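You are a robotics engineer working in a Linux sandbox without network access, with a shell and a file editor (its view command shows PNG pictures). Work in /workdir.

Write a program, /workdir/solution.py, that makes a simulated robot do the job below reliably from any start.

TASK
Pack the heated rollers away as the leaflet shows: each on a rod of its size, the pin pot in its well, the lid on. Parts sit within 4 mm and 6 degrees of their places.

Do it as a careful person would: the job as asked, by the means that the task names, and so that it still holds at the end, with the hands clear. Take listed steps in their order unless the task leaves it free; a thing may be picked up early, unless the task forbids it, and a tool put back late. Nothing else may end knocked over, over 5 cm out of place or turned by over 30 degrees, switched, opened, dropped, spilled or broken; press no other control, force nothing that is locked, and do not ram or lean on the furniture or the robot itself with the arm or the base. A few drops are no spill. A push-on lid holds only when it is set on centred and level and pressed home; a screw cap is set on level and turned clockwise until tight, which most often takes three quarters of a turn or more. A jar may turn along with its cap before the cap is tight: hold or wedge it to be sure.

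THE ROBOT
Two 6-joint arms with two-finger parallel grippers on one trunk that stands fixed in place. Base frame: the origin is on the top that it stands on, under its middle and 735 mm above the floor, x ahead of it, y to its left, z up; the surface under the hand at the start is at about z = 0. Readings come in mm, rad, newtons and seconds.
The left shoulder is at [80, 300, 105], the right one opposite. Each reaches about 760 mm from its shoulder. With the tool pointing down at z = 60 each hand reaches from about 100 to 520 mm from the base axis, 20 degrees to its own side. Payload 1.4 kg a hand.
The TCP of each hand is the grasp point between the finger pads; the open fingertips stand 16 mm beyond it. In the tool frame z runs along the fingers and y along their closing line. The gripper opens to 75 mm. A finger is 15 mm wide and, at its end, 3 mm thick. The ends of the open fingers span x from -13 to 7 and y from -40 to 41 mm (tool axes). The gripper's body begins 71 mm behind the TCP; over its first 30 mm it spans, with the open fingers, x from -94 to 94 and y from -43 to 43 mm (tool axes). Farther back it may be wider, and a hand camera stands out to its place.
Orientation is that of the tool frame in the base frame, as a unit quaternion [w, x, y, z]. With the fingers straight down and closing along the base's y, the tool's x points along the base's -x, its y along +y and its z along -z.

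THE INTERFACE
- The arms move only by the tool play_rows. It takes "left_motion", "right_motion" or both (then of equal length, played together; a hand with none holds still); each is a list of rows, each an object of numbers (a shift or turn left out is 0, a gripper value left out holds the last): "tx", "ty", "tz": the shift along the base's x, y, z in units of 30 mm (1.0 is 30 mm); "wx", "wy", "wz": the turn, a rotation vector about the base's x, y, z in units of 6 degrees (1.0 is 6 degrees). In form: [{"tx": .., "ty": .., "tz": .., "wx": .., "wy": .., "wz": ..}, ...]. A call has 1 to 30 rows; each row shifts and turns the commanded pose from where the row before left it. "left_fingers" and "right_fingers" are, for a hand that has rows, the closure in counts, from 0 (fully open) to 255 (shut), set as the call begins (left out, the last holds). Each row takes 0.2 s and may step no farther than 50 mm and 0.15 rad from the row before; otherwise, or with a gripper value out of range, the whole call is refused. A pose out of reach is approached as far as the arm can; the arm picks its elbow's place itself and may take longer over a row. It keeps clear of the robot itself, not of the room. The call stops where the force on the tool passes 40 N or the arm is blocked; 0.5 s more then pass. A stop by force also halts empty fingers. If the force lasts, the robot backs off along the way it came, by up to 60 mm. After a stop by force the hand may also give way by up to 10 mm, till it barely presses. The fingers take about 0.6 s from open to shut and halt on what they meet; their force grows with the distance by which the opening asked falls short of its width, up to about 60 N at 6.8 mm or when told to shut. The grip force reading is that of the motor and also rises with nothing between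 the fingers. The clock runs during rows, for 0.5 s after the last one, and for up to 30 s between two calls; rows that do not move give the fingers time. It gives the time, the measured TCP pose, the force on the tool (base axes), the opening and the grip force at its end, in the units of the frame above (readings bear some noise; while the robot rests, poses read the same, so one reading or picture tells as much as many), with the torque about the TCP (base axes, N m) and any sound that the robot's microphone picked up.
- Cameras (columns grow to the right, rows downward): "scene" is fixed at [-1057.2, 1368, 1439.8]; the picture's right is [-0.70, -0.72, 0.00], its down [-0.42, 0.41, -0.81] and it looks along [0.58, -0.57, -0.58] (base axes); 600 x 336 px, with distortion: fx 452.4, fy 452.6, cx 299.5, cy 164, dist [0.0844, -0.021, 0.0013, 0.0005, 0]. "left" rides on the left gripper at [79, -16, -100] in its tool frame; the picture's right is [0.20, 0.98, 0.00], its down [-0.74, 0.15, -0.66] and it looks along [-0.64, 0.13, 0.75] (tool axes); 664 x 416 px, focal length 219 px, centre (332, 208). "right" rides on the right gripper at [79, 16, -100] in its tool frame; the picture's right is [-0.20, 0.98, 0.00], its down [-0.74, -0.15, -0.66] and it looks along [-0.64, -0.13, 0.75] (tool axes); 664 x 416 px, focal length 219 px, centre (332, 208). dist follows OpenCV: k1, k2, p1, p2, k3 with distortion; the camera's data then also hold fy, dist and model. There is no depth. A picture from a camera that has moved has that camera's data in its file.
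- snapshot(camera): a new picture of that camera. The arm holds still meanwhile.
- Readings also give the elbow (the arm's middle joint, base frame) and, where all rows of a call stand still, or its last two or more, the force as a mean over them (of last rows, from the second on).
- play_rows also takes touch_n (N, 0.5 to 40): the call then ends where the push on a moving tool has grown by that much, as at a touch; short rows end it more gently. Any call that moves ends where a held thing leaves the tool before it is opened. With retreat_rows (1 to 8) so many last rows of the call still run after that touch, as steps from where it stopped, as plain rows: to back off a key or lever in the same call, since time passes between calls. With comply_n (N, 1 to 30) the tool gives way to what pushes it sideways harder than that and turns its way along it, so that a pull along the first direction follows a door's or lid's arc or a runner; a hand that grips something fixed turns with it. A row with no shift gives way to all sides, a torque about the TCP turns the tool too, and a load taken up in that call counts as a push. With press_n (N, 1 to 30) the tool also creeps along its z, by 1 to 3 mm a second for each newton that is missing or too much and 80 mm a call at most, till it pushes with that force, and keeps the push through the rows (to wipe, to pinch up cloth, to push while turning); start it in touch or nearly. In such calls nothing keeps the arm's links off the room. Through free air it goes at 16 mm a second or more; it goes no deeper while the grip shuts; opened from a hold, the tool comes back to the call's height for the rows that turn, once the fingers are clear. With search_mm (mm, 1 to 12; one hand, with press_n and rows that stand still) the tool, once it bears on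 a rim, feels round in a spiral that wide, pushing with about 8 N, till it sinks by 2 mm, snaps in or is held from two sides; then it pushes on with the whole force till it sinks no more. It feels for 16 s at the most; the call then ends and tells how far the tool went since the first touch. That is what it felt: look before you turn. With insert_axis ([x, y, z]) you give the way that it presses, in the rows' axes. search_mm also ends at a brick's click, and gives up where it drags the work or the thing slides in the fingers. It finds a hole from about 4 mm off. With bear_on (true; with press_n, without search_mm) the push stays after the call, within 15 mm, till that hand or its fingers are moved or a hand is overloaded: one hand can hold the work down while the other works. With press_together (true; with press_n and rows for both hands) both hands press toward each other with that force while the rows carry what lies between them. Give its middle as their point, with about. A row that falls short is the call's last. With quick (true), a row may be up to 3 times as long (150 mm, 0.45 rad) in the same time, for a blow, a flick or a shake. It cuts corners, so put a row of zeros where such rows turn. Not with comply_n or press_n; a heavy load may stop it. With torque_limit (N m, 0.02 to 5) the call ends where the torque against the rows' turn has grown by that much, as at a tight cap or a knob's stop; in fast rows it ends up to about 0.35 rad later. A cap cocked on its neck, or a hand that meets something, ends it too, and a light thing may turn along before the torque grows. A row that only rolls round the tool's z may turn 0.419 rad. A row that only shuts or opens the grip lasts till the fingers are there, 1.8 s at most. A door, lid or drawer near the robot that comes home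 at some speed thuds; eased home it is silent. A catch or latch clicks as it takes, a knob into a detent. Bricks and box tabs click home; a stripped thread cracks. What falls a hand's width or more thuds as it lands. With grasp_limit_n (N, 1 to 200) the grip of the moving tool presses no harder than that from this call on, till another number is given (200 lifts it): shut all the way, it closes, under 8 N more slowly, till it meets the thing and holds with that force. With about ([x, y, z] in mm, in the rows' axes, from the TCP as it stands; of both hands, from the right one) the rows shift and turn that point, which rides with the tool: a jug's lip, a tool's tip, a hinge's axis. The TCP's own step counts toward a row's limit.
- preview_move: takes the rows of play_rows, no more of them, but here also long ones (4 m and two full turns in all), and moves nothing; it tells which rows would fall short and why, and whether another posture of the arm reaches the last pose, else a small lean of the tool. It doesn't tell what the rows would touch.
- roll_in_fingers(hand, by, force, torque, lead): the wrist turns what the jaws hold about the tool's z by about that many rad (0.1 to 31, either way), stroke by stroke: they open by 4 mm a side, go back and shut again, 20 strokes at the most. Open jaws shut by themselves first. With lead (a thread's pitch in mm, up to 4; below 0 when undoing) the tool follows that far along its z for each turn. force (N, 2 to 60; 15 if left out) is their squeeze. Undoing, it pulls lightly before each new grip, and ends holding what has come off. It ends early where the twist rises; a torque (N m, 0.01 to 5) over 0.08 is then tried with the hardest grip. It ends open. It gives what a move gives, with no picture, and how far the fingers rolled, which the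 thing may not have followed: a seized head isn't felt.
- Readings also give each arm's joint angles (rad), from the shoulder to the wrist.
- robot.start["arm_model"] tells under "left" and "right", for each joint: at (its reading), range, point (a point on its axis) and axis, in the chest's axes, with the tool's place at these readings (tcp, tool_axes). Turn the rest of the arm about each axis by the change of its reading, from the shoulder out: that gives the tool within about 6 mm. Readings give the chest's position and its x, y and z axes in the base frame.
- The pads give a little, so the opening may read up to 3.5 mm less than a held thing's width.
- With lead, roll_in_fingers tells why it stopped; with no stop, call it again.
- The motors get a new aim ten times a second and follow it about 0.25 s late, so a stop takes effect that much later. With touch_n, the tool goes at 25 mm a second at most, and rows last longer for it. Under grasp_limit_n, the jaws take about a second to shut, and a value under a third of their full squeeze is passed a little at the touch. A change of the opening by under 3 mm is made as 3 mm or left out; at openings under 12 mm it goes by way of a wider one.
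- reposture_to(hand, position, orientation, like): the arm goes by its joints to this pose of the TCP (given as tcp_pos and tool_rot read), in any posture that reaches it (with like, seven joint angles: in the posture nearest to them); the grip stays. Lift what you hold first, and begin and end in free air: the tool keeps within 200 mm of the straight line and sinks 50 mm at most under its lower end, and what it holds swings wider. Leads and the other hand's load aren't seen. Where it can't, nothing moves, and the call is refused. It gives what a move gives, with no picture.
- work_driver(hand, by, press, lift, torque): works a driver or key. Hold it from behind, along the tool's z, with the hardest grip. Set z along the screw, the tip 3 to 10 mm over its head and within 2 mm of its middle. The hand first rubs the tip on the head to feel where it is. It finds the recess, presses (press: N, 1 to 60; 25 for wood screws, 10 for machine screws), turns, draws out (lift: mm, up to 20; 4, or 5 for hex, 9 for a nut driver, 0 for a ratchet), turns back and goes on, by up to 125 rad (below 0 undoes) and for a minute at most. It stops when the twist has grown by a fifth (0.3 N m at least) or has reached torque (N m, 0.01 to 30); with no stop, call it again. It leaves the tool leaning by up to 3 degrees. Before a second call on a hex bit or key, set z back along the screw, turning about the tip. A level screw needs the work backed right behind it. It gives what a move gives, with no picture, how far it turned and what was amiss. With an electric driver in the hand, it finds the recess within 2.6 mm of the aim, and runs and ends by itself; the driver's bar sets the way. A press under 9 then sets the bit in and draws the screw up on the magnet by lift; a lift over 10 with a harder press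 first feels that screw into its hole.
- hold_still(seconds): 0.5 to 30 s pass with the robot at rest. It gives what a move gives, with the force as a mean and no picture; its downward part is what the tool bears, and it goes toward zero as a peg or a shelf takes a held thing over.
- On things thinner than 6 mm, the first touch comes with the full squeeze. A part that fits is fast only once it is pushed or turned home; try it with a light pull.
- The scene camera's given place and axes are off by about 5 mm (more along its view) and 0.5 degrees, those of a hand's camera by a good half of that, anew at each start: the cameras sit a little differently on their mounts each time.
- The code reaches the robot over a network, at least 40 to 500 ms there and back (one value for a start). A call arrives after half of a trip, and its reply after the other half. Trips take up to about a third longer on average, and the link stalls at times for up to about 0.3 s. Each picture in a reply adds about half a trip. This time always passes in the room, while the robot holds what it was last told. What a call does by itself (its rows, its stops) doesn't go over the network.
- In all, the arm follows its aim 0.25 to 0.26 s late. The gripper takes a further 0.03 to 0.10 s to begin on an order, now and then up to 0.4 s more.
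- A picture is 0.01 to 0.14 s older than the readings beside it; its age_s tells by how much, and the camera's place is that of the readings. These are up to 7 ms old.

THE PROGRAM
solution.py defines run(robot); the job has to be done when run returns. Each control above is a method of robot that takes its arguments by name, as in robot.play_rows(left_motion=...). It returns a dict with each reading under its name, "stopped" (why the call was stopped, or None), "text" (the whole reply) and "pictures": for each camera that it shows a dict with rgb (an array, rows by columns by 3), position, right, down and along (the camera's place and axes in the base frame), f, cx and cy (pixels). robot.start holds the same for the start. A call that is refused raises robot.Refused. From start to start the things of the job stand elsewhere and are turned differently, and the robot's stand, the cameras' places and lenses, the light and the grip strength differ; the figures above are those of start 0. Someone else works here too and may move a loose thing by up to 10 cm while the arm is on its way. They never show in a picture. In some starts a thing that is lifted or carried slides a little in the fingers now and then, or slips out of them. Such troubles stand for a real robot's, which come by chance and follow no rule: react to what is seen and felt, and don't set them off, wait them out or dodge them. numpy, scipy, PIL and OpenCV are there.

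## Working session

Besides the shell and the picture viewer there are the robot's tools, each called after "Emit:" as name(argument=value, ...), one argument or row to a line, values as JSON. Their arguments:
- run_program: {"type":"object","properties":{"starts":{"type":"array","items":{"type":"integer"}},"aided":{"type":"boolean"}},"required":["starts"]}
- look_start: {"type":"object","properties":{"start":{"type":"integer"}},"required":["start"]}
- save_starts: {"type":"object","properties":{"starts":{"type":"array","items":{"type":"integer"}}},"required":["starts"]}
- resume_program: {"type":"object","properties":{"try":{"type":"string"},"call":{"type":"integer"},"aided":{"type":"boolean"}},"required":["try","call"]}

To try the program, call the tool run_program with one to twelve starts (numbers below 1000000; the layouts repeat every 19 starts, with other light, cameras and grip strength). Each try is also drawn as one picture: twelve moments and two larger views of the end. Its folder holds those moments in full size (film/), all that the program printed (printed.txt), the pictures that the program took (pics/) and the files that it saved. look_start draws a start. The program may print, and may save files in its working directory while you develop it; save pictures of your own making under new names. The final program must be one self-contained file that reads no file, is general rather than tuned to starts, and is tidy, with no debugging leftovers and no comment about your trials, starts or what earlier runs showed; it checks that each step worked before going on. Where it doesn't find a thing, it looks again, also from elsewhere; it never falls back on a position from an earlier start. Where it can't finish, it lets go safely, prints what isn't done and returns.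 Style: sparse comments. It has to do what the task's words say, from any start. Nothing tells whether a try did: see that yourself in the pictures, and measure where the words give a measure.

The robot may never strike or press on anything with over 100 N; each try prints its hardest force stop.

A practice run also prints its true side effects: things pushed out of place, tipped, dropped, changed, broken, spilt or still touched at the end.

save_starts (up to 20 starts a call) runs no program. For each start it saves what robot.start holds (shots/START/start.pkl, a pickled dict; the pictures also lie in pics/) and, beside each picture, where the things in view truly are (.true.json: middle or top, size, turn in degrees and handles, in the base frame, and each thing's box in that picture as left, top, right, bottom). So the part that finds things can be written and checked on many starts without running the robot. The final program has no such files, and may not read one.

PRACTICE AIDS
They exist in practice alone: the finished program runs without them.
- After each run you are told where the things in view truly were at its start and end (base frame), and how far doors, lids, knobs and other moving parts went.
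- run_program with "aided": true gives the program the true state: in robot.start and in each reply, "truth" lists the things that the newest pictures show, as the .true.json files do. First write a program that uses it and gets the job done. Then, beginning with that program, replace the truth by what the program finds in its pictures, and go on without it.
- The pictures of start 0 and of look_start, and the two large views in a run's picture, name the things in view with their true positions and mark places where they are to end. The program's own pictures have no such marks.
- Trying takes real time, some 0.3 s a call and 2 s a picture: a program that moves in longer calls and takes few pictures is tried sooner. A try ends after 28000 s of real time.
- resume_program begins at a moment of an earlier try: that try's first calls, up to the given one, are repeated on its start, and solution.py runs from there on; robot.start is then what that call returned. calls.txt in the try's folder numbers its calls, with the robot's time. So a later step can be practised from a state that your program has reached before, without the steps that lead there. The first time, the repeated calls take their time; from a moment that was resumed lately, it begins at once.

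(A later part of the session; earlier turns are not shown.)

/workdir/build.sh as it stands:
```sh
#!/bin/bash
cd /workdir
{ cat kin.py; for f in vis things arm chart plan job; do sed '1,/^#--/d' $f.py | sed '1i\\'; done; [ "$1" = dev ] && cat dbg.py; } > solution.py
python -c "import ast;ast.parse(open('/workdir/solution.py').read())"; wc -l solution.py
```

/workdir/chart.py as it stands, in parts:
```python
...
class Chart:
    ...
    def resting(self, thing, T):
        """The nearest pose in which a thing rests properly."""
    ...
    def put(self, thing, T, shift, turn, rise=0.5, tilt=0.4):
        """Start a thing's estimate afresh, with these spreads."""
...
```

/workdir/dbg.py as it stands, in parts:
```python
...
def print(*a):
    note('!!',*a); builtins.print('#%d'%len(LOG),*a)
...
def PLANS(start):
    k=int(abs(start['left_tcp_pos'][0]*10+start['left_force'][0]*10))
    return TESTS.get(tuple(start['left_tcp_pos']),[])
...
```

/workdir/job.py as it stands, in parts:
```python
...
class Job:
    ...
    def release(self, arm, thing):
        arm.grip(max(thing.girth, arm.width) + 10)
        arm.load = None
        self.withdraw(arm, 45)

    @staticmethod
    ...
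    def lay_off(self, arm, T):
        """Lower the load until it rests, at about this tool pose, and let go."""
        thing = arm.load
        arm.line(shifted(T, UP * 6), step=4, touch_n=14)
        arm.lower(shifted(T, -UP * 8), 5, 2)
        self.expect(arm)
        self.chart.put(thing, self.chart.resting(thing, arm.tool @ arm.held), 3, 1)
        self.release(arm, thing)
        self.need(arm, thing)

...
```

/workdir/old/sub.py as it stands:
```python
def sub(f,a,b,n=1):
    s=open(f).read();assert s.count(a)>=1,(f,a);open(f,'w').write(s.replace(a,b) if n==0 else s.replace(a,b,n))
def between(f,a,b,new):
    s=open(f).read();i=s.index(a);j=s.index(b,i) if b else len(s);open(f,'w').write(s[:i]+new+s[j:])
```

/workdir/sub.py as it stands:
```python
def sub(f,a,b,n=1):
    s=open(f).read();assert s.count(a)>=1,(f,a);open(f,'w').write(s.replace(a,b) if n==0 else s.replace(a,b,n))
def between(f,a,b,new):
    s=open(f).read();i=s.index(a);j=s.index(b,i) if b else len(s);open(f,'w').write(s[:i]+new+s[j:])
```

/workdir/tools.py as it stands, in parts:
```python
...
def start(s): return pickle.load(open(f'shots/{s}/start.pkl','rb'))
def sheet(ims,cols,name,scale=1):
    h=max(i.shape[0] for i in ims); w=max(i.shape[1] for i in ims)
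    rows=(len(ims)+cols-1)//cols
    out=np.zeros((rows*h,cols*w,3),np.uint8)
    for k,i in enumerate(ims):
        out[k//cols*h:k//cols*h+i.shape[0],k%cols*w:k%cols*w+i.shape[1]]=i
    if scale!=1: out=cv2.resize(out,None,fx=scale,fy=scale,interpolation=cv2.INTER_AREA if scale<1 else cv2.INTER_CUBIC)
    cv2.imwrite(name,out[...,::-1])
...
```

```bash
cd /workdir && cat > e_.py <<'E'
from sub import *
sub('job.py',"""        self.chart.put(thing, self.chart.resting(thing, arm.tool @ arm.held), 3, 1)
        self.release(arm, thing)""","""        arm.load = None
        self.chart.put(thing, self.chart.resting(thing, arm.tool @ arm.held), 3, 1)
        self.release(arm, thing)""")
from tools import *
for s in range(19): print(s,start(s)['left_tcp_pos'],start(s)['right_tcp_pos'])
E
python e_.py; ./build.sh; cat tools.py; ls runs | tail -8
```

```text
0 [398.9, 296.5, 132.3] [399.7, -296.5, 130.9]
1 [399.1, 296.3, 120.5] [399.8, -296.9, 130.7]
2 [399.8, 296.3, 120.2] [399.2, -296.9, 130.5]
3 [399.4, 296.4, 130.6] [399.4, -296.8, 130.9]
4 [399.6, 296.3, 130.3] [399.4, -297.1, 130.7]
5 [399.8, 296.9, 112.5] [399.5, -296.9, 130.8]
6 [400.0, 296.5, 131.2] [400.1, -297.7, 130.5]
7 [399.1, 296.7, 130.1] [399.4, -296.6, 130.6]
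8 [399.6, 296.8, 131.7] [399.5, -296.6, 130.3]
9 [399.4, 296.3, 113.8] [399.4, -297.5, 130.5]
10 [399.5, 296.7, 130.3] [399.4, -297.3, 130.7]
11 [399.2, 296.0, 117.8] [399.5, -296.7, 130.6]
12 [399.3, 296.7, 120.8] [399.9, -297.2, 130.5]
13 [399.6, 296.4, 119.4] [399.6, -297.9, 130.7]
14 [400.0, 296.2, 130.2] [399.9, -297.0, 130.6]
15 [400.0, 297.0, 120.1] [399.5, -296.7, 130.6]
16 [399.6, 296.4, 131.7] [399.7, -296.8, 130.6]
17 [399.5, 296.3, 130.3] [399.6, -296.5, 130.8]
18 [399.8, 296.3, 132.3] [399.8, -297.0, 130.5]
1863 solution.py
import json,pickle,numpy as np,cv2
def truth(s):
    d={}
    return json.load(open(f'shots/{s}/pics/000_scene.true.json'))['things']
def start(s): return pickle.load(open(f'shots/{s}/start.pkl','rb'))
def sheet(ims,cols,name,scale=1):
    h=max(i.shape[0] for i in ims); w=max(i.shape[1] for i in ims)
    rows=(len(ims)+cols-1)//cols
    out=np.zeros((rows*h,cols*w,3),np.uint8)
    for k,i in enumerate(ims):
        out[k//cols*h:k//cols*h+i.shape[0],k%cols*w:k%cols*w+i.shape[1]]=i
    if scale!=1: out=cv2.resize(out,None,fx=scale,fy=scale,interpolation=cv2.INTER_AREA if scale<1 else cv2.INTER_CUBIC)
    cv2.imwrite(name,out[...,::-1])
from kin import *
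def camT(p):
    u,_,vt=np.linalg.svd(np.array([p['right'],p['down'],p['along']]).T)
    return pose(u@vt,p['position'])
def proj(p,P,T=None):
    T=camT(p) if T is None else T
    c=apply(inv(T),P); x=c[...,0]/c[...,2]; y=c[...,1]/c[...,2]
    if 'dist' in p:
        k1,k2,p1,p2,k3=p['dist']; r=x*x+y*y; g=1+r*(k1+r*(k2+r*k3))
        x,y=x*g+2*p1*x*y+p2*(r+2*x*x),y*g+p1*(r+2*y*y)+2*p2*x*y
    return np.stack([x*p['f']+p['cx'],y*p.get('fy',p['f'])+p['cy']],-1)
def ortho(p,T,z,w,h,s,camera=None):
    X,Y=np.meshgrid(np.arange(-w,w,1/s),np.arange(h,-h,-1/s))
    uv=proj(p,apply(T,np.stack([X,Y,0*X+z],-1)),camera).astype(np.float32)
    im=cv2.remap(p['rgb'],uv[...,0],uv[...,1],cv2.INTER_CUBIC)
    for x in range(-w//20*20,w,20):
        im[::4,int((x+w)*s)%im.shape[1]]=(255,255,0) if x else (255,0,0)
    for y in range(-h//20*20,h,20):
        im[int((h-y)*s)%im.shape[0],::4]=(255,255,0) if y else (255,0,0)
    return im
def zoom(im,x0,y0,x1,y1,s,grid=20):
    o=cv2.resize(np.ascontiguousarray(im[y0:y1,x0:x1]),None,fx=s,fy=s,interpolation=cv2.INTER_CUBIC)
    if grid:
        for x in range((x0//grid+1)*grid,x1,grid):
            o[::6,int((x-x0+.5)*s)]=(255,255,0); cv2.putText(o,str(x),(int((x-x0)*s),10),0,.35,(255,0,0),1)
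        for y in range((y0//grid+1)*grid,y1,grid):
            o[int((y-y0+.5)*s),::6]=(255,255,0); cv2.putText(o,str(y),(0,int((y-y0)*s)),0,.35,(255,0,0),1)
    return o
from vis import *
def nominal(hand):
    s=1 if hand=='right' else -1
    u,_,vt=np.linalg.svd(np.array([[-0.2035*s,0.979,0],[-0.739,-0.154*s,-0.656],[-0.642,-0.133*s,0.755]]).T)
    return pose(u@vt,[79,15.7*s,-100.3])
def mkview(l):
    M=nominal(l['hand']); return View(l['pic'],camT(l['pic'])@inv(M),M,l['width'])
def draw(view,fits,s=2,crop=None,flip=True,im=None):
    im=cv2.resize((view.rgb*255).astype(np.uint8),None,fx=s,fy=s,interpolation=cv2.INTER_CUBIC) if im is None else im
    pts=[]
    for f in fits:
        if f is None or f.T is None: continue
        m=f.traced.match()
        for uv,k in zip(f.traced.uv,m):
            cv2.circle(im,tuple(int(v) for v in (uv+.5)*s),1,(0,255,0) if k>.4 else (255,0,0),-1); pts.append(uv)
    if crop and pts:
        c=(np.min(pts,0)+np.max(pts,0))/2*s; w,h=crop
        x=int(np.clip(c[0]-w/2,0,im.shape[1]-w));y=int(np.clip(c[1]-h/2,0,im.shape[0]-h)); im=im[y:y+h,x:x+w]
    return np.ascontiguousarray(im[::-1,::-1]) if flip else im
import glob,os
def load(run):
    run=run if os.path.isdir(run) else glob.glob(f'runs/{run}_*')[0]
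    L=pickle.load(open(run+'/log.pkl','rb'))
    files=sorted([f for f in glob.glob(run+'/pics/*.png') if not os.path.basename(f).startswith('000')],key=lambda f:int(os.path.basename(f).split('_')[0]))
    for l,f in zip(L,files):
        if 'rgb' not in l['pic']: l['pic']['rgb']=cv2.imread(f)[...,::-1].copy()
        l['start']=int(run.split('start')[-1])
    return L
def true_pose(s,name,k=0):
    t=[t for t in truth(s%19) if t['name']==name][k]
    R=rot([0,0,np.radians(t['yaw'])])
    if t['tilt']>45: R=R@rot([np.pi/2,0,0])
    c=list(t['centre'])
    if 'hair' not in name: c[2]=0
    return pose(R,c)
017_start28
017_start41
018_start19
018_start20
018_start21
018_start23
018_start24
018_start41
```

Emit:
run_program(
  starts=[100,101,102,103,104,105],
)

```text
start 100: the program ran to its end; ended at 635 s after 287 calls; force stops 0; side effects: none; picture: runs/019_start100/film.png
truly, at the start (base frame, mm): roller heater middle [362.0, 173.0, 48.0], turned 58.0 degrees; large hair roller middle [410.0, -98.0, 35.0], turned -90.0 degrees; large hair roller middle [277.0, -221.0, 22.0], turned -168.0 degrees; medium hair roller middle [407.0, -234.0, 35.0], turned -90.0 degrees; medium hair roller middle [336.0, -97.0, 35.0], turned -90.0 degrees; small hair roller middle [413.0, -166.0, 35.0], turned -90.0 degrees; small hair roller middle [266.0, -113.0, 17.0], turned -10.0 degrees; hair pin pot middle [345.0, -193.0, 31.0], turned -90.0 degrees; roller heater lid middle [218.0, 462.0, 53.0], turned -5.0 degrees; roller tray middle [339.0, -163.0, 8.0], turned -90.0 degrees; roller leaflet middle [622.0, 152.0, 133.0], turned -89.0 degrees
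truly, at the end (base frame, mm): roller heater middle [362.0, 173.0, 48.0], turned 58.0 degrees; large hair roller middle [293.0, 120.0, 75.0], turned -40.0 degrees; large hair roller middle [345.0, 87.0, 75.0], turned -136.0 degrees; medium hair roller middle [323.0, 168.0, 75.0], turned -32.0 degrees; medium hair roller middle [376.0, 136.0, 75.0], turned -75.0 degrees; small hair roller middle [403.0, 179.0, 75.0], turned -59.0 degrees; small hair roller middle [350.0, 212.0, 75.0], turned 78.0 degrees; hair pin pot middle [405.0, 242.0, 71.0], turned -26.0 degrees; roller heater lid middle [362.0, 174.0, 89.0], turned 58.0 degrees; roller tray middle [340.0, -164.0, 8.0], turned -90.0 degrees; folded shorts middle [144.0, -745.0, 24.0], turned -89.0 degrees; folded shorts middle [136.0, -748.0, 8.0], turned -91.0 degrees; roller leaflet middle [622.0, 152.0, 133.0], turned -89.0 degrees
The rollers and the pin pot are packed and the lid is on.

start 101: the program ran to its end; ended at 545 s after 300 calls; force stops 0; side effects: none; picture: runs/019_start101/film.png
truly, at the start (base frame, mm): roller heater middle [351.0, 80.0, 48.0], turned 140.0 degrees; large hair roller middle [410.0, -194.0, 35.0], turned -91.0 degrees; large hair roller middle [275.0, -315.0, 22.0], turned -169.0 degrees; medium hair roller middle [405.0, -330.0, 35.0], turned -91.0 degrees; medium hair roller middle [336.0, -192.0, 35.0], turned -91.0 degrees; small hair roller middle [413.0, -262.0, 35.0], turned -91.0 degrees; small hair roller middle [266.0, -207.0, 17.0], turned -11.0 degrees; hair pin pot middle [344.0, -289.0, 31.0], turned -91.0 degrees; roller heater lid middle [290.0, 380.0, 53.0], turned 139.0 degrees; roller tray middle [339.0, -258.0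, 8.0], turned -91.0 degrees; roller leaflet middle [617.0, 118.0, 133.0], turned -89.0 degrees
truly, at the end (base frame, mm): roller heater middle [351.0, 80.0, 48.0], turned 140.0 degrees; large hair roller middle [394.0, 4.0, 75.0], turned -60.0 degrees; large hair roller middle [435.0, 51.0, 75.0], turned 112.0 degrees; medium hair roller middle [391.0, 88.0, 75.0], turned -41.0 degrees; medium hair roller middle [351.0, 40.0, 75.0], turned -64.0 degrees; small hair roller middle [311.0, 73.0, 75.0], turned -46.0 degrees; small hair roller middle [350.0, 122.0, 75.0], turned 119.0 degrees; hair pin pot middle [289.0, 132.0, 71.0], turned -20.0 degrees; roller heater lid middle [351.0, 80.0, 89.0], turned 140.0 degrees; roller tray middle [339.0, -258.0, 8.0], turned -91.0 degrees
Setback: the lid has slipped out of the fingers.
The rollers and the pin pot are packed and the lid is on.

start 102: the program ran to its end; ended at 620 s after 288 calls; force stops 0; side effects: none; picture: runs/019_start102/film.png
truly, at the start (base frame, mm): roller heater middle [351.0, 30.0, 48.0], turned -95.0 degrees; large hair roller middle [408.0, -194.0, 35.0], turned -90.0 degrees; large hair roller middle [276.0, -318.0, 22.0], turned -168.0 degrees; medium hair roller middle [406.0, -330.0, 35.0], turned -90.0 degrees; medium hair roller middle [334.0, -194.0, 35.0], turned -90.0 degrees; small hair roller middle [412.0, -262.0, 35.0], turned -90.0 degrees; small hair roller middle [264.0, -210.0, 17.0], turned -10.0 degrees; hair pin pot middle [344.0, -290.0, 31.0], turned -90.0 degrees; roller heater lid middle [237.0, 330.0, 53.0], turned -103.0 degrees; roller tray middle [338.0, -260.0, 8.0], turned -90.0 degrees; roller leaflet middle [622.0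, 64.0, 133.0], turned -88.0 degrees
truly, at the end (base frame, mm): roller heater middle [352.0, 30.0, 48.0], turned -95.0 degrees; large hair roller middle [327.0, 113.0, 75.0], turned -30.0 degrees; large hair roller middle [389.0, 109.0, 75.0], turned -147.0 degrees; medium hair roller middle [384.0, 52.0, 75.0], turned -42.0 degrees; medium hair roller middle [323.0, 56.0, 75.0], turned -38.0 degrees; small hair roller middle [319.0, 5.0, 75.0], turned -17.0 degrees; small hair roller middle [380.0, 1.0, 75.0], turned 176.0 degrees; hair pin pot middle [345.0, -52.0, 71.0], turned -54.0 degrees; roller heater lid middle [352.0, 30.0, 89.0], turned 86.0 degrees; roller tray middle [338.0, -260.0, 8.0], turned -90.0 degrees
The rollers and the pin pot are packed and the lid is on.

start 103: the program ran to its end; ended at 494 s after 275 calls; force stops 0; side effects: none; picture: runs/019_start103/film.png
truly, at the start (base frame, mm): roller heater middle [322.0, 8.0, 48.0], turned -177.0 degrees; large hair roller middle [408.0, -194.0, 35.0], turned -90.0 degrees; large hair roller middle [276.0, -318.0, 22.0], turned -168.0 degrees; medium hair roller middle [406.0, -330.0, 35.0], turned -90.0 degrees; medium hair roller middle [334.0, -194.0, 35.0], turned -90.0 degrees; small hair roller middle [412.0, -262.0, 35.0], turned -90.0 degrees; small hair roller middle [264.0, -210.0, 17.0], turned -10.0 degrees; hair pin pot middle [344.0, -290.0, 31.0], turned -90.0 degrees; roller heater lid middle [295.0, 359.0, 53.0], turned -64.0 degrees; roller tray middle [338.0, -260.0, 8.0], turned -90.0 degrees; roller leaflet middle [627.0, -4.0, 133.0], turned -89.0 degrees
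truly, at the end (base frame, mm): roller heater middle [322.0, 8.0, 48.0], turned -177.0 degrees; large hair roller middle [405.0, -19.0, 75.0], turned -63.0 degrees; large hair roller middle [401.0, 43.0, 75.0], turned 168.0 degrees; medium hair roller middle [344.0, 40.0, 75.0], turned -55.0 degrees; medium hair roller middle [348.0, -22.0, 75.0], turned -95.0 degrees; small hair roller middle [296.0, -25.0, 75.0], turned -37.0 degrees; small hair roller middle [293.0, 37.0, 75.0], turned 109.0 degrees; hair pin pot middle [240.0, 2.0, 71.0], turned -28.0 degrees; roller heater lid middle [321.0, 8.0, 89.0], turned 3.0 degrees; roller tray middle [338.0, -260.0, 8.0], turned -90.0 degrees
The rollers and the pin pot are packed and the lid is on.

start 104: the program ran to its end; ended at 462 s after 253 calls; force stops 0; side effects: none; picture: runs/019_start104/film.png
truly, at the start (base frame, mm): roller heater middle [252.0, 5.0, 48.0], turned -4.0 degrees; large hair roller middle [399.0, -176.0, 35.0], turned -84.0 degrees; large hair roller middle [281.0, -314.0, 22.0], turned -162.0 degrees; medium hair roller middle [412.0, -312.0, 35.0], turned -84.0 degrees; medium hair roller middle [325.0, -185.0, 35.0], turned -84.0 degrees; small hair roller middle [410.0, -244.0, 35.0], turned -84.0 degrees; small hair roller middle [257.0, -208.0, 17.0], turned -4.0 degrees; hair pin pot middle [346.0, -279.0, 31.0], turned -84.0 degrees; roller heater lid middle [361.0, 382.0, 53.0], turned 74.0 degrees; roller tray middle [337.0, -250.0, 8.0], turned -84.0 degrees; roller leaflet middle [607.0, -95.0, 133.0], turned -94.0 degrees
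truly, at the end (base frame, mm): roller heater middle [252.0, 5.0, 48.0], turned -4.0 degrees; large hair roller middle [173.0, 40.0, 75.0], turned 177.0 degrees; medium hair roller middle [229.0, 37.0, 75.0], turned -24.0 degrees; medium hair roller middle [225.0, -25.0, 75.0], turned -64.0 degrees; small hair roller middle [277.0, -28.0, 75.0], turned -57.0 degrees; small hair roller middle [281.0, 34.0, 75.0], turned 101.0 degrees; hair pin pot middle [332.0, 0.0, 71.0], turned -41.0 degrees; roller heater lid middle [252.0, 5.0, 89.0], turned -4.0 degrees; roller tray middle [337.0, -250.0, 8.0], turned -84.0 degrees
The rollers and the pin pot are packed and the lid is on.

start 105: the program ran to its end; ended at 561 s after 305 calls; force stops 0; side effects: none; picture: runs/019_start105/film.png
truly, at the start (base frame, mm): roller heater middle [284.0, 171.0, 48.0], turned -175.0 degrees; large hair roller middle [351.0, -93.0, 35.0], turned -88.0 degrees; large hair roller middle [222.0, -221.0, 22.0], turned -166.0 degrees; medium hair roller middle [352.0, -229.0, 35.0], turned -88.0 degrees; medium hair roller middle [277.0, -95.0, 35.0], turned -88.0 degrees; small hair roller middle [357.0, -161.0, 35.0], turned -88.0 degrees; small hair roller middle [207.0, -113.0, 17.0], turned -8.0 degrees; hair pin pot middle [289.0, -191.0, 31.0], turned -88.0 degrees; roller heater lid middle [256.0, 418.0, 53.0], turned 49.0 degrees; roller leaflet middle [545.0, 169.0, 133.0], turned -95.0 degrees; roller tray middle [283.0, -161.0, 8.0], turned -88.0 degrees
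truly, at the end (base frame, mm): roller heater middle [284.0, 171.0, 48.0], turned -175.0 degrees; large hair roller middle [362.0, 209.0, 75.0], turned -38.0 degrees; large hair roller middle [368.0, 148.0, 75.0], turned 113.0 degrees; medium hair roller middle [311.0, 142.0, 75.0], turned -5.0 degrees; medium hair roller middle [305.0, 204.0, 75.0], turned -48.0 degrees; small hair roller middle [260.0, 137.0, 75.0], turned -38.0 degrees; small hair roller middle [254.0, 200.0, 75.0], turned -153.0 degrees; hair pin pot middle [203.0, 164.0, 71.0], turned -45.0 degrees; roller heater lid middle [283.0, 170.0, 89.0], turned 5.0 degrees; roller tray middle [283.0, -161.0, 8.0], turned -88.0 degrees; folded shorts middle [94.0, -745.0, 24.0], turned -89.0 degrees; folded shorts middle [86.0, -748.0, 8.0], turned -91.0 degrees; roller leaflet middle [545.0, 169.0, 133.0], turned -95.0 degrees; pink pyjama shorts middle [472.0, -759.0, 34.0], its own corners (two of the hem, then the upper outer ends) [[426.0, -749.0, 1.0], [435.0, -878.0, 1.0], [539.0, -877.0, 6.0], [565.0, -729.0, 2.0]], the middle of its top edge [492.0, -835.0, 1.0], 18% lying open
Setback: the right arm does not reach that far.
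The rollers and the pin pot are packed and the lid is on.
```

```bash
cd /workdir && ls runs/019_start104 runs/019_start104/film && ls runs/019_start104/pics | tail -8 && cp solution.py old/solution_019.py && tail -5 runs/019_start104/calls.txt | cut -c1-200; cat runs/019_start104/printed.txt
```

```text
runs/019_start104:
calls.txt
film
film.png
pics
printed.txt
solution.py

runs/019_start104/film:
00_0s.png
01_28s.png
02_48s.png
03_77s.png
04_106s.png
05_135s.png
06_165s.png
07_205s.png
08_255s.png
09_315s.png
10_373s.png
11_462s.png
283_left.json
283_left.png
285_left.json
285_left.png
287_left.json
287_left.png
292_left.json
292_left.png
249 451.0 s play_rows
250 452.3 s play_rows
251 454.3 s play_rows
252 454.4 s snapshot
253 461.6 s play_rows
The rollers and the pin pot are packed and the lid is on.
```

View /workdir/runs/019_start104/film.png

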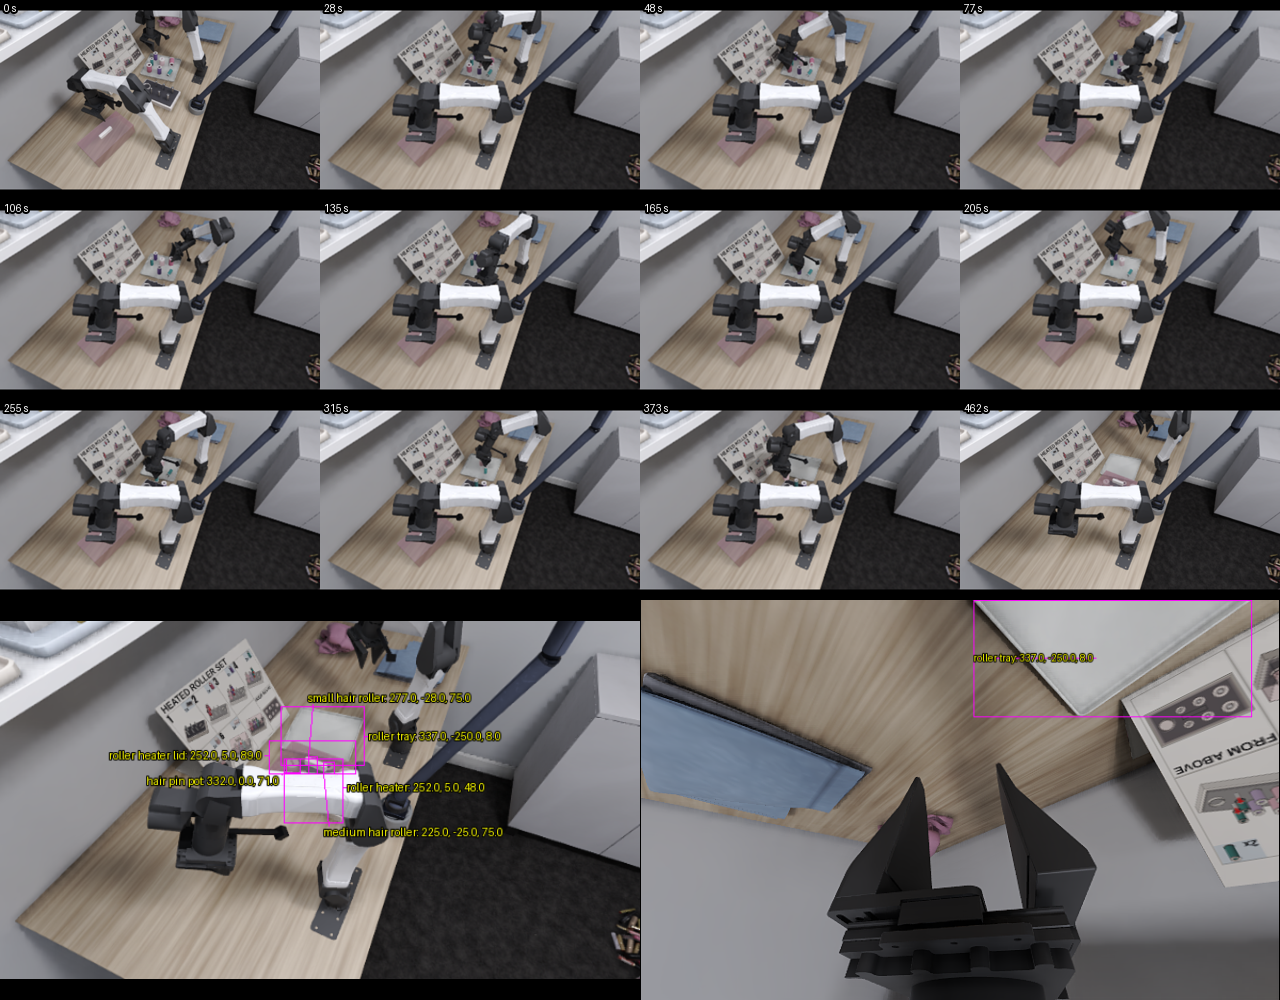

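```bash
cd /workdir && cat > last.py <<'E'
import sys,glob,os,cv2,numpy as np
from tools import sheet
ims=[]
for a in sys.argv[1:]:
    run,idx=a.split(':')
    files=sorted([f for f in glob.glob('runs/'+run+'/pics/*.png') if not os.path.basename(f).startswith('000')],key=lambda f:int(os.path.basename(f).split('_')[0]))
    for i in idx.split(','):
        im=np.ascontiguousarray(cv2.imread(files[int(i)])[::-1,::-1,::-1]);cv2.putText(im,run+' '+os.path.basename(files[int(i)]),(5,20),0,.6,(255,255,0),2);ims.append(im)
sheet(ims,min(3,len(ims)),'v/a.png',.85)
E
python last.py 019_start104:-13,-12,-11,-8,-7,-1
```

```text
(no output)
```

View /workdir/v/a.png

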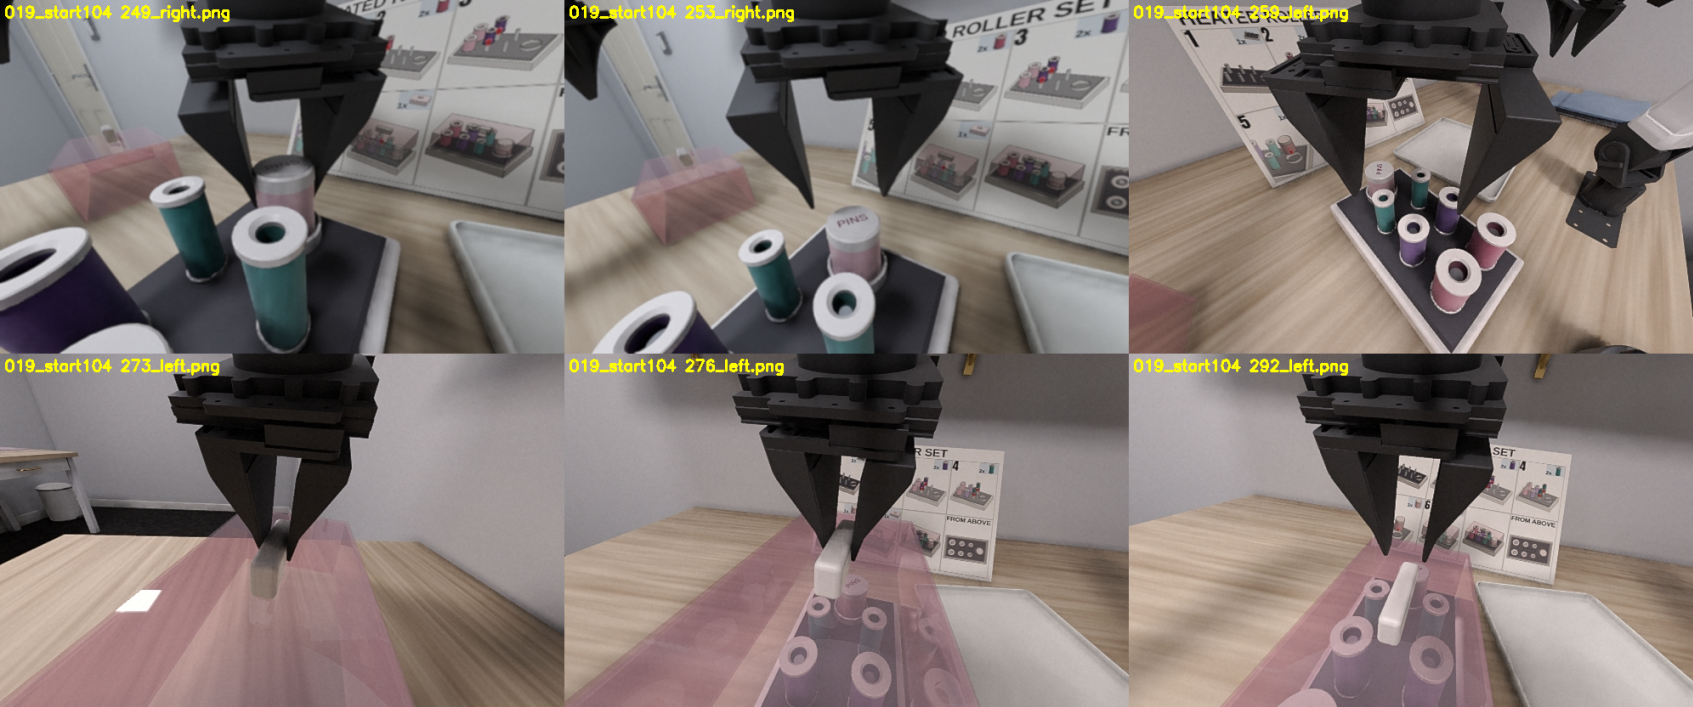

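```bash
cd /workdir && cat > e_.py <<'E'
from sub import *
from tools import start
keys={s:list(start(s)['left_tcp_pos'])+list(start(s)['right_tcp_pos']) for s in range(19)}
between('dbg.py','def PLANS(start):','def run(robot):',"""KEYS=%r
TESTS={}
def PLANS(start):
    v=np.array(list(start['left_tcp_pos'])+list(start['right_tcp_pos']))
    s=min(KEYS,key=lambda s:np.abs(v-KEYS[s]).sum())
    return TESTS.get(s,[]) if np.abs(v-KEYS[s]).sum()<0.05 else []
"""%keys)
E
cat sub.py; python e_.py; tail -14 dbg.py | cut -c1-160
```

```text
def sub(f,a,b,n=1):
    s=open(f).read();assert s.count(a)>=1,(f,a);open(f,'w').write(s.replace(a,b) if n==0 else s.replace(a,b,n))
def between(f,a,b,new):
    s=open(f).read();i=s.index(a);j=s.index(b,i) if b else len(s);open(f,'w').write(s[:i]+new+s[j:])
    if f: LOG[-1]['fits']+=light({th:f})
    note('      seated',th.name,r,f and ('%.2f'%f.score,f.T[:3,3]-T[:3,3],round(float(np.degrees(np.arccos(min(1,f.T[2,2])))),1)));return r
Chart.seated=seated
KEYS={0: [398.9, 296.5, 132.3, 399.7, -296.5, 130.9], 1: [399.1, 296.3, 120.5, 399.8, -296.9, 130.7], 2: [399.8, 296.3, 120.2, 399.2, -296.9, 130.5], 3: [399.4,
TESTS={}
def PLANS(start):
    v=np.array(list(start['left_tcp_pos'])+list(start['right_tcp_pos']))
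    s=min(KEYS,key=lambda s:np.abs(v-KEYS[s]).sum())
    return TESTS.get(s,[]) if np.abs(v-KEYS[s]).sum()<0.05 else []
def run(robot):
    try:
        DROPS.extend(PLANS(robot.start));job=Job(Spy(robot));note([(a.gauged,(inv(a.bracket)@a.mount)[:3,3]) for a in job.arms.values()]);job.run()
    finally:
        pickle.dump(LOG,open('log.pkl','wb'));open('log.txt','w').write('\n'.join(TXT)+'\n')
```

```bash
cd /workdir && cat > e_.py <<'E'
from sub import *
sub('dbg.py','TESTS={}',"""TESTS={0:[['lid','cover travel',1,0.6]],1:[['lid','cover travel',1,0.8]],2:[['lid','cover line',1,1.0]],
 4:[['lid','cover line',3,1.0]],6:[['lid','cover travel',1,0.45]],9:[['lid','cover travel',1,0.9]]}""")
E
python e_.py; ./build.sh dev && python -c "
import solution,tools
for s in (0,1,2,3): print(solution.PLANS(tools.start(s)))"
```

```text
1943 solution.py
[['lid', 'cover travel', 1, 0.6]]
[['lid', 'cover travel', 1, 0.8]]
[['lid', 'cover line', 1, 1.0]]
[]
```

Emit:
run_program(
  starts=[0,1,2,4,6,9],
  aided=true,
)

```text
start 0: the program ran to its end; ended at 2247 s after 963 calls; force stops 0; side effects: none; picture: runs/020_start0/film.png
truly, at the start (base frame, mm): roller heater middle [342.0, 173.0, 48.0], turned -99.0 degrees; large hair roller middle [399.0, -100.0, 35.0], turned -91.0 degrees; large hair roller middle [265.0, -222.0, 22.0], turned -169.0 degrees; medium hair roller middle [395.0, -236.0, 35.0], turned -91.0 degrees; medium hair roller middle [325.0, -99.0, 35.0], turned -91.0 degrees; small hair roller middle [402.0, -168.0, 35.0], turned -91.0 degrees; small hair roller middle [254.0, -114.0, 17.0], turned -11.0 degrees; hair pin pot middle [333.0, -195.0, 31.0], turned -91.0 degrees; roller heater lid middle [365.0, 472.0,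 53.0], turned -45.0 degrees; roller tray middle [328.0, -165.0, 8.0], turned -91.0 degrees; roller leaflet middle [582.0, 61.0, 133.0], turned -88.0 degrees
truly, at the end (base frame, mm): roller heater middle [342.0, 173.0, 48.0], turned -99.0 degrees; large hair roller middle [385.0, 249.0, 75.0], turned -54.0 degrees; large hair roller middle [325.0, 260.0, 75.0], turned -110.0 degrees; medium hair roller middle [315.0, 203.0, 75.0], turned 38.0 degrees; medium hair roller middle [376.0, 194.0, 75.0], turned -34.0 degrees; small hair roller middle [369.0, 142.0, 75.0], turned -11.0 degrees; small hair roller middle [307.0, 152.0, 75.0], turned 80.0 degrees; hair pin pot middle [330.0, 93.0, 71.0], turned -60.0 degrees; roller heater lid middle [350.0, 309.0, 101.0], turned -44.0 degrees; roller tray middle [328.0, -165.0, 8.0], turned -91.0 degrees; folded shorts middle [144.0, -745.0, 24.0], turned -89.0 degrees; folded shorts middle [136.0, -748.0, 8.0], turned -91.0 degrees
truly, parts that move: pink gift box lid turns from 90 (shut) to 0 (open) degrees: -0 at the start, -0 to -0 on the way, -0 at the end; pink gift box left lid wing turns from 90 (shut) to 0 (open) degrees: 0 at the start, 0 to 0 on the way, 0 at the end
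#52 Setback: the right arm does not reach that far.
#92 DROP ['lid', 'cover travel', 0, 0.6] lid [406.2 304.3 344.3]
#92 Setback: the lid has slipped out of the fingers.
#112 Setback: no lid can be taken.
#132 Setback: no lid can be taken.
#152 Setback: no lid can be taken.
#172 Setback: no lid can be taken.
#192 Setback: no lid can be taken.
#212 Setback: no lid can be taken.
#232 Setback: no lid can be taken.
#252 Setback: no lid can be taken.
#272 Setback: no lid can be taken.
#292 Setback: no lid can be taken.
#312 Setback: no lid can be taken.
#332 Setback: no lid can be taken.
#352 Setback: no lid can be taken.
#352 Not put in place: lid.

start 1: the program ran to its end; ended at 743 s after 384 calls; force stops 0; side effects: none; picture: runs/020_start1/film.png
truly, at the start (base frame, mm): roller heater middle [306.0, 139.0, 48.0], turned 171.0 degrees; large hair roller middle [401.0, -93.0, 35.0], turned -85.0 degrees; large hair roller middle [281.0, -228.0, 22.0], turned -163.0 degrees; medium hair roller middle [412.0, -228.0, 35.0], turned -85.0 degrees; medium hair roller middle [327.0, -99.0, 35.0], turned -85.0 degrees; small hair roller middle [411.0, -160.0, 35.0], turned -85.0 degrees; small hair roller middle [259.0, -122.0, 17.0], turned -5.0 degrees; hair pin pot middle [346.0, -194.0, 31.0], turned -85.0 degrees; roller heater lid middle [257.0, 466.0, 53.0], turned 57.0 degrees; roller tray middle [337.0, -165.0, 8.0], turned -85.0 degrees; roller leaflet middle [577.0, 198.0, 133.0], turned -93.0 degrees
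truly, at the end (base frame, mm): roller heater middle [306.0, 139.0, 48.0], turned 171.0 degrees; large hair roller middle [391.0, 157.0, 75.0], turned -69.0 degrees; large hair roller middle [382.0, 96.0, 75.0], turned 113.0 degrees; medium hair roller middle [325.0, 105.0, 75.0], turned -40.0 degrees; medium hair roller middle [335.0, 166.0, 75.0], turned -58.0 degrees; small hair roller middle [274.0, 112.0, 75.0], turned -36.0 degrees; small hair roller middle [284.0, 174.0, 75.0], turned 113.0 degrees; hair pin pot middle [226.0, 151.0, 71.0], turned -48.0 degrees; roller heater lid middle [395.0, 453.0, 53.0], turned -22.0 degrees; roller tray middle [339.0, -164.0, 8.0], turned -85.0 degrees; folded shorts middle [144.0, -745.0, 24.0], turned -89.0 degrees; folded shorts middle [136.0, -748.0, 8.0], turned -91.0 degrees; roller leaflet middle [582.0, 197.0, 133.0], turned -94.0 degrees
#79 DROP ['lid', 'cover travel', 0, 0.8] lid [357.4 170.5 178.2]
#79 Setback: the lid has slipped out of the fingers.
#83 Setback: the fingers missed the lid.
#85 Setback: the fingers missed the lid.
#87 Setback: the fingers missed the lid.
#89 Setback: the fingers missed the lid.
#91 Setback: the fingers missed the lid.
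#93 Setback: the fingers missed the lid.
#95 Setback: the fingers missed the lid.
#97 Setback: the fingers missed the lid.
#99 Setback: the fingers missed the lid.
#101 Setback: the fingers missed the lid.
#103 Setback: the fingers missed the lid.
#105 Setback: the fingers missed the lid.
#107 Setback: the fingers missed the lid.
#107 Not put in place: lid.

start 2: the program ran to its end; ended at 540 s after 289 calls; force stops 0; side effects: none; picture: runs/020_start2/film.png
truly, at the start (base frame, mm): roller heater middle [350.0, 156.0, 48.0], turned 173.0 degrees; large hair roller middle [408.0, -44.0, 35.0], turned -90.0 degrees; large hair roller middle [276.0, -168.0, 22.0], turned -168.0 degrees; medium hair roller middle [406.0, -180.0, 35.0], turned -90.0 degrees; medium hair roller middle [334.0, -44.0, 35.0], turned -90.0 degrees; small hair roller middle [412.0, -112.0, 35.0], turned -90.0 degrees; small hair roller middle [264.0, -60.0, 17.0], turned -10.0 degrees; hair pin pot middle [344.0, -140.0, 31.0], turned -90.0 degrees; roller heater lid middle [333.0, 452.0, 53.0], turned 27.0 degrees; roller leaflet middle [608.0, 263.0, 133.0], turned -93.0 degrees; roller tray middle [338.0, -110.0, 8.0], turned -90.0 degrees; pink pyjama shorts middle [522.0, -709.0, 34.0], its own corners (two of the hem, then the upper outer ends) [[476.0, -699.0, 1.0], [485.0, -828.0, 1.0], [589.0, -827.0, 6.0], [615.0, -679.0, 2.0]], the middle of its top edge [542.0, -785.0, 1.0], 18% lying open
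truly, at the end (base frame, mm): roller heater middle [350.0, 155.0, 48.0], turned 172.0 degrees; large hair roller middle [435.0, 175.0, 75.0], turned -54.0 degrees; large hair roller middle [428.0, 114.0, 75.0], turned -127.0 degrees; medium hair roller middle [371.0, 121.0, 75.0], turned -46.0 degrees; medium hair roller middle [380.0, 183.0, 75.0], turned -66.0 degrees; small hair roller middle [320.0, 128.0, 75.0], turned -37.0 degrees; small hair roller middle [328.0, 189.0, 75.0], turned 85.0 degrees; hair pin pot middle [270.0, 166.0, 71.0], turned -65.0 degrees; roller heater lid middle [350.0, 156.0, 89.0], turned -8.0 degrees; folded shorts middle [144.0, -695.0, 24.0], turned -89.0 degrees; folded shorts middle [136.0, -698.0, 8.0], turned -91.0 degrees; roller tray middle [338.0, -110.0, 8.0], turned -90.0 degrees; roller leaflet middle [608.0, 263.0, 133.0], turned -93.0 degrees; pink pyjama shorts middle [522.0, -709.0, 34.0], its own corners (two of the hem, then the upper outer ends) [[476.0, -699.0, 1.0], [485.0, -828.0, 1.0], [589.0, -827.0, 6.0], [615.0, -679.0, 2.0]], the middle of its top edge [542.0, -785.0, 1.0], 18% lying open
#84 Setback: the lid is not where it was.
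#89 DROP ['lid', 'cover line', 0, 1.0] lid [342.4 150.7 112.3]
#89 Setback: the lid has slipped out of the fingers.
#91 The rollers and the pin pot are packed and the lid is on.

start 4: the program ran to its end; ended at 584 s after 267 calls; force stops 0; side effects: none; picture: runs/020_start4/film.png
truly, at the start (base frame, mm): roller heater middle [296.0, 73.0, 48.0], turned 176.0 degrees; large hair roller middle [408.0, -94.0, 35.0], turned -90.0 degrees; large hair roller middle [276.0, -218.0, 22.0], turned -168.0 degrees; medium hair roller middle [406.0, -230.0, 35.0], turned -90.0 degrees; medium hair roller middle [334.0, -94.0, 35.0], turned -90.0 degrees; small hair roller middle [412.0, -162.0, 35.0], turned -90.0 degrees; small hair roller middle [264.0, -110.0, 17.0], turned -10.0 degrees; hair pin pot middle [344.0, -190.0, 31.0], turned -90.0 degrees; roller heater lid middle [251.0, 468.0, 53.0], turned -154.0 degrees; roller tray middle [338.0, -160.0, 8.0], turned -90.0 degrees; roller leaflet middle [622.0, 88.0, 133.0], turned -89.0 degrees
truly, at the end (base frame, mm): roller heater middle [296.0, 73.0, 48.0], turned 176.0 degrees; large hair roller middle [375.0, 36.0, 75.0], turned -79.0 degrees; large hair roller middle [379.0, 97.0, 75.0], turned -107.0 degrees; medium hair roller middle [323.0, 101.0, 75.0], turned -7.0 degrees; medium hair roller middle [318.0, 40.0, 75.0], turned -53.0 degrees; small hair roller middle [266.0, 44.0, 75.0], turned -34.0 degrees; small hair roller middle [271.0, 105.0, 75.0], turned 86.0 degrees; hair pin pot middle [215.0, 79.0, 71.0], turned -60.0 degrees; roller heater lid middle [295.0, 73.0, 89.0], turned 176.0 degrees; roller tray middle [338.0, -160.0, 8.0], turned -90.0 degrees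; folded shorts middle [144.0, -745.0, 24.0], turned -89.0 degrees; folded shorts middle [136.0, -748.0, 8.0], turned -91.0 degrees
#88 DROP ['lid', 'cover line', 0, 1.0] lid [291.   72.6  76.2]
#88 Setback: the lid has slipped out of the fingers.
#89 The rollers and the pin pot are packed and the lid is on.

start 6: the program ran to its end; ended at 640 s after 305 calls; force stops 0; side effects: none; picture: runs/020_start6/film.png
truly, at the start (base frame, mm): roller heater middle [351.0, 80.0, 48.0], turned 140.0 degrees; large hair roller middle [410.0, -194.0, 35.0], turned -91.0 degrees; large hair roller middle [275.0, -315.0, 22.0], turned -169.0 degrees; medium hair roller middle [405.0, -330.0, 35.0], turned -91.0 degrees; medium hair roller middle [336.0, -192.0, 35.0], turned -91.0 degrees; small hair roller middle [413.0, -262.0, 35.0], turned -91.0 degrees; small hair roller middle [266.0, -207.0, 17.0], turned -11.0 degrees; hair pin pot middle [344.0, -289.0, 31.0], turned -91.0 degrees; roller heater lid middle [290.0, 380.0, 53.0], turned 139.0 degrees; roller tray middle [339.0, -258.0, 8.0], turned -91.0 degrees; roller leaflet middle [617.0, 118.0, 133.0], turned -89.0 degrees
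truly, at the end (base frame, mm): roller heater middle [351.0, 80.0, 48.0], turned 140.0 degrees; large hair roller middle [394.0, 4.0, 75.0], turned -42.0 degrees; large hair roller middle [435.0, 52.0, 75.0], turned 110.0 degrees; medium hair roller middle [391.0, 88.0, 75.0], turned -50.0 degrees; medium hair roller middle [350.0, 41.0, 75.0], turned -66.0 degrees; small hair roller middle [310.0, 74.0, 75.0], turned -49.0 degrees; small hair roller middle [350.0, 122.0, 75.0], turned 125.0 degrees; hair pin pot middle [289.0, 131.0, 71.0], turned -5.0 degrees; roller heater lid middle [352.0, 80.0, 89.0], turned 140.0 degrees; roller tray middle [339.0, -258.0, 8.0], turned -91.0 degrees
truly, parts that move: pink gift box left lid wing turns from 90 (shut) to 0 (open) degrees: 0 at the start, 0 to 0 on the way, 0 at the end
#86 DROP ['lid', 'cover travel', 0, 0.45] lid [365.1 350.9  91.3]
#86 Setback: the lid has slipped out of the fingers.
#100 The rollers and the pin pot are packed and the lid is on.

start 9: the program ran to its end; ended at 2149 s after 949 calls; force stops 0; side effects: none; picture: runs/020_start9/film.png
truly, at the start (base frame, mm): roller heater middle [252.0, 5.0, 48.0], turned -4.0 degrees; large hair roller middle [399.0, -176.0, 35.0], turned -84.0 degrees; large hair roller middle [281.0, -314.0, 22.0], turned -162.0 degrees; medium hair roller middle [412.0, -312.0, 35.0], turned -84.0 degrees; medium hair roller middle [325.0, -185.0, 35.0], turned -84.0 degrees; small hair roller middle [410.0, -244.0, 35.0], turned -84.0 degrees; small hair roller middle [257.0, -208.0, 17.0], turned -4.0 degrees; hair pin pot middle [346.0, -279.0, 31.0], turned -84.0 degrees; roller heater lid middle [361.0, 382.0, 53.0],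 turned 74.0 degrees; roller tray middle [337.0, -250.0, 8.0], turned -84.0 degrees; roller leaflet middle [607.0, -95.0, 133.0], turned -94.0 degrees
truly, at the end (base frame, mm): roller heater middle [252.0, 5.0, 48.0], turned -4.0 degrees; large hair roller middle [169.0, -21.0, 75.0], turned -2.0 degrees; medium hair roller middle [225.0, -24.0, 75.0], turned -46.0 degrees; medium hair roller middle [229.0, 37.0, 75.0], turned -19.0 degrees; small hair roller middle [277.0, -27.0, 75.0], turned -61.0 degrees; small hair roller middle [280.0, 34.0, 75.0], turned 90.0 degrees; hair pin pot middle [333.0, -1.0, 71.0], turned -35.0 degrees; roller heater lid middle [295.0, 250.0, 52.0], turned -11.0 degrees; roller tray middle [337.0, -250.0, 8.0], turned -84.0 degrees
#81 DROP ['lid', 'cover travel', 0, 0.9] lid [272.1  20.1 158.1]
#81 Setback: the lid has slipped out of the fingers.
#101 Setback: no lid can be taken.
#121 Setback: no lid can be taken.
#141 Setback: no lid can be taken.
#161 Setback: no lid can be taken.
#181 Setback: no lid can be taken.
#201 Setback: no lid can be taken.
#221 Setback: no lid can be taken.
#241 Setback: no lid can be taken.
#261 Setback: no lid can be taken.
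#281 Setback: no lid can be taken.
#301 Setback: no lid can be taken.
#321 Setback: no lid can be taken.
#341 Setback: no lid can be taken.
#341 Not put in place: lid.
```

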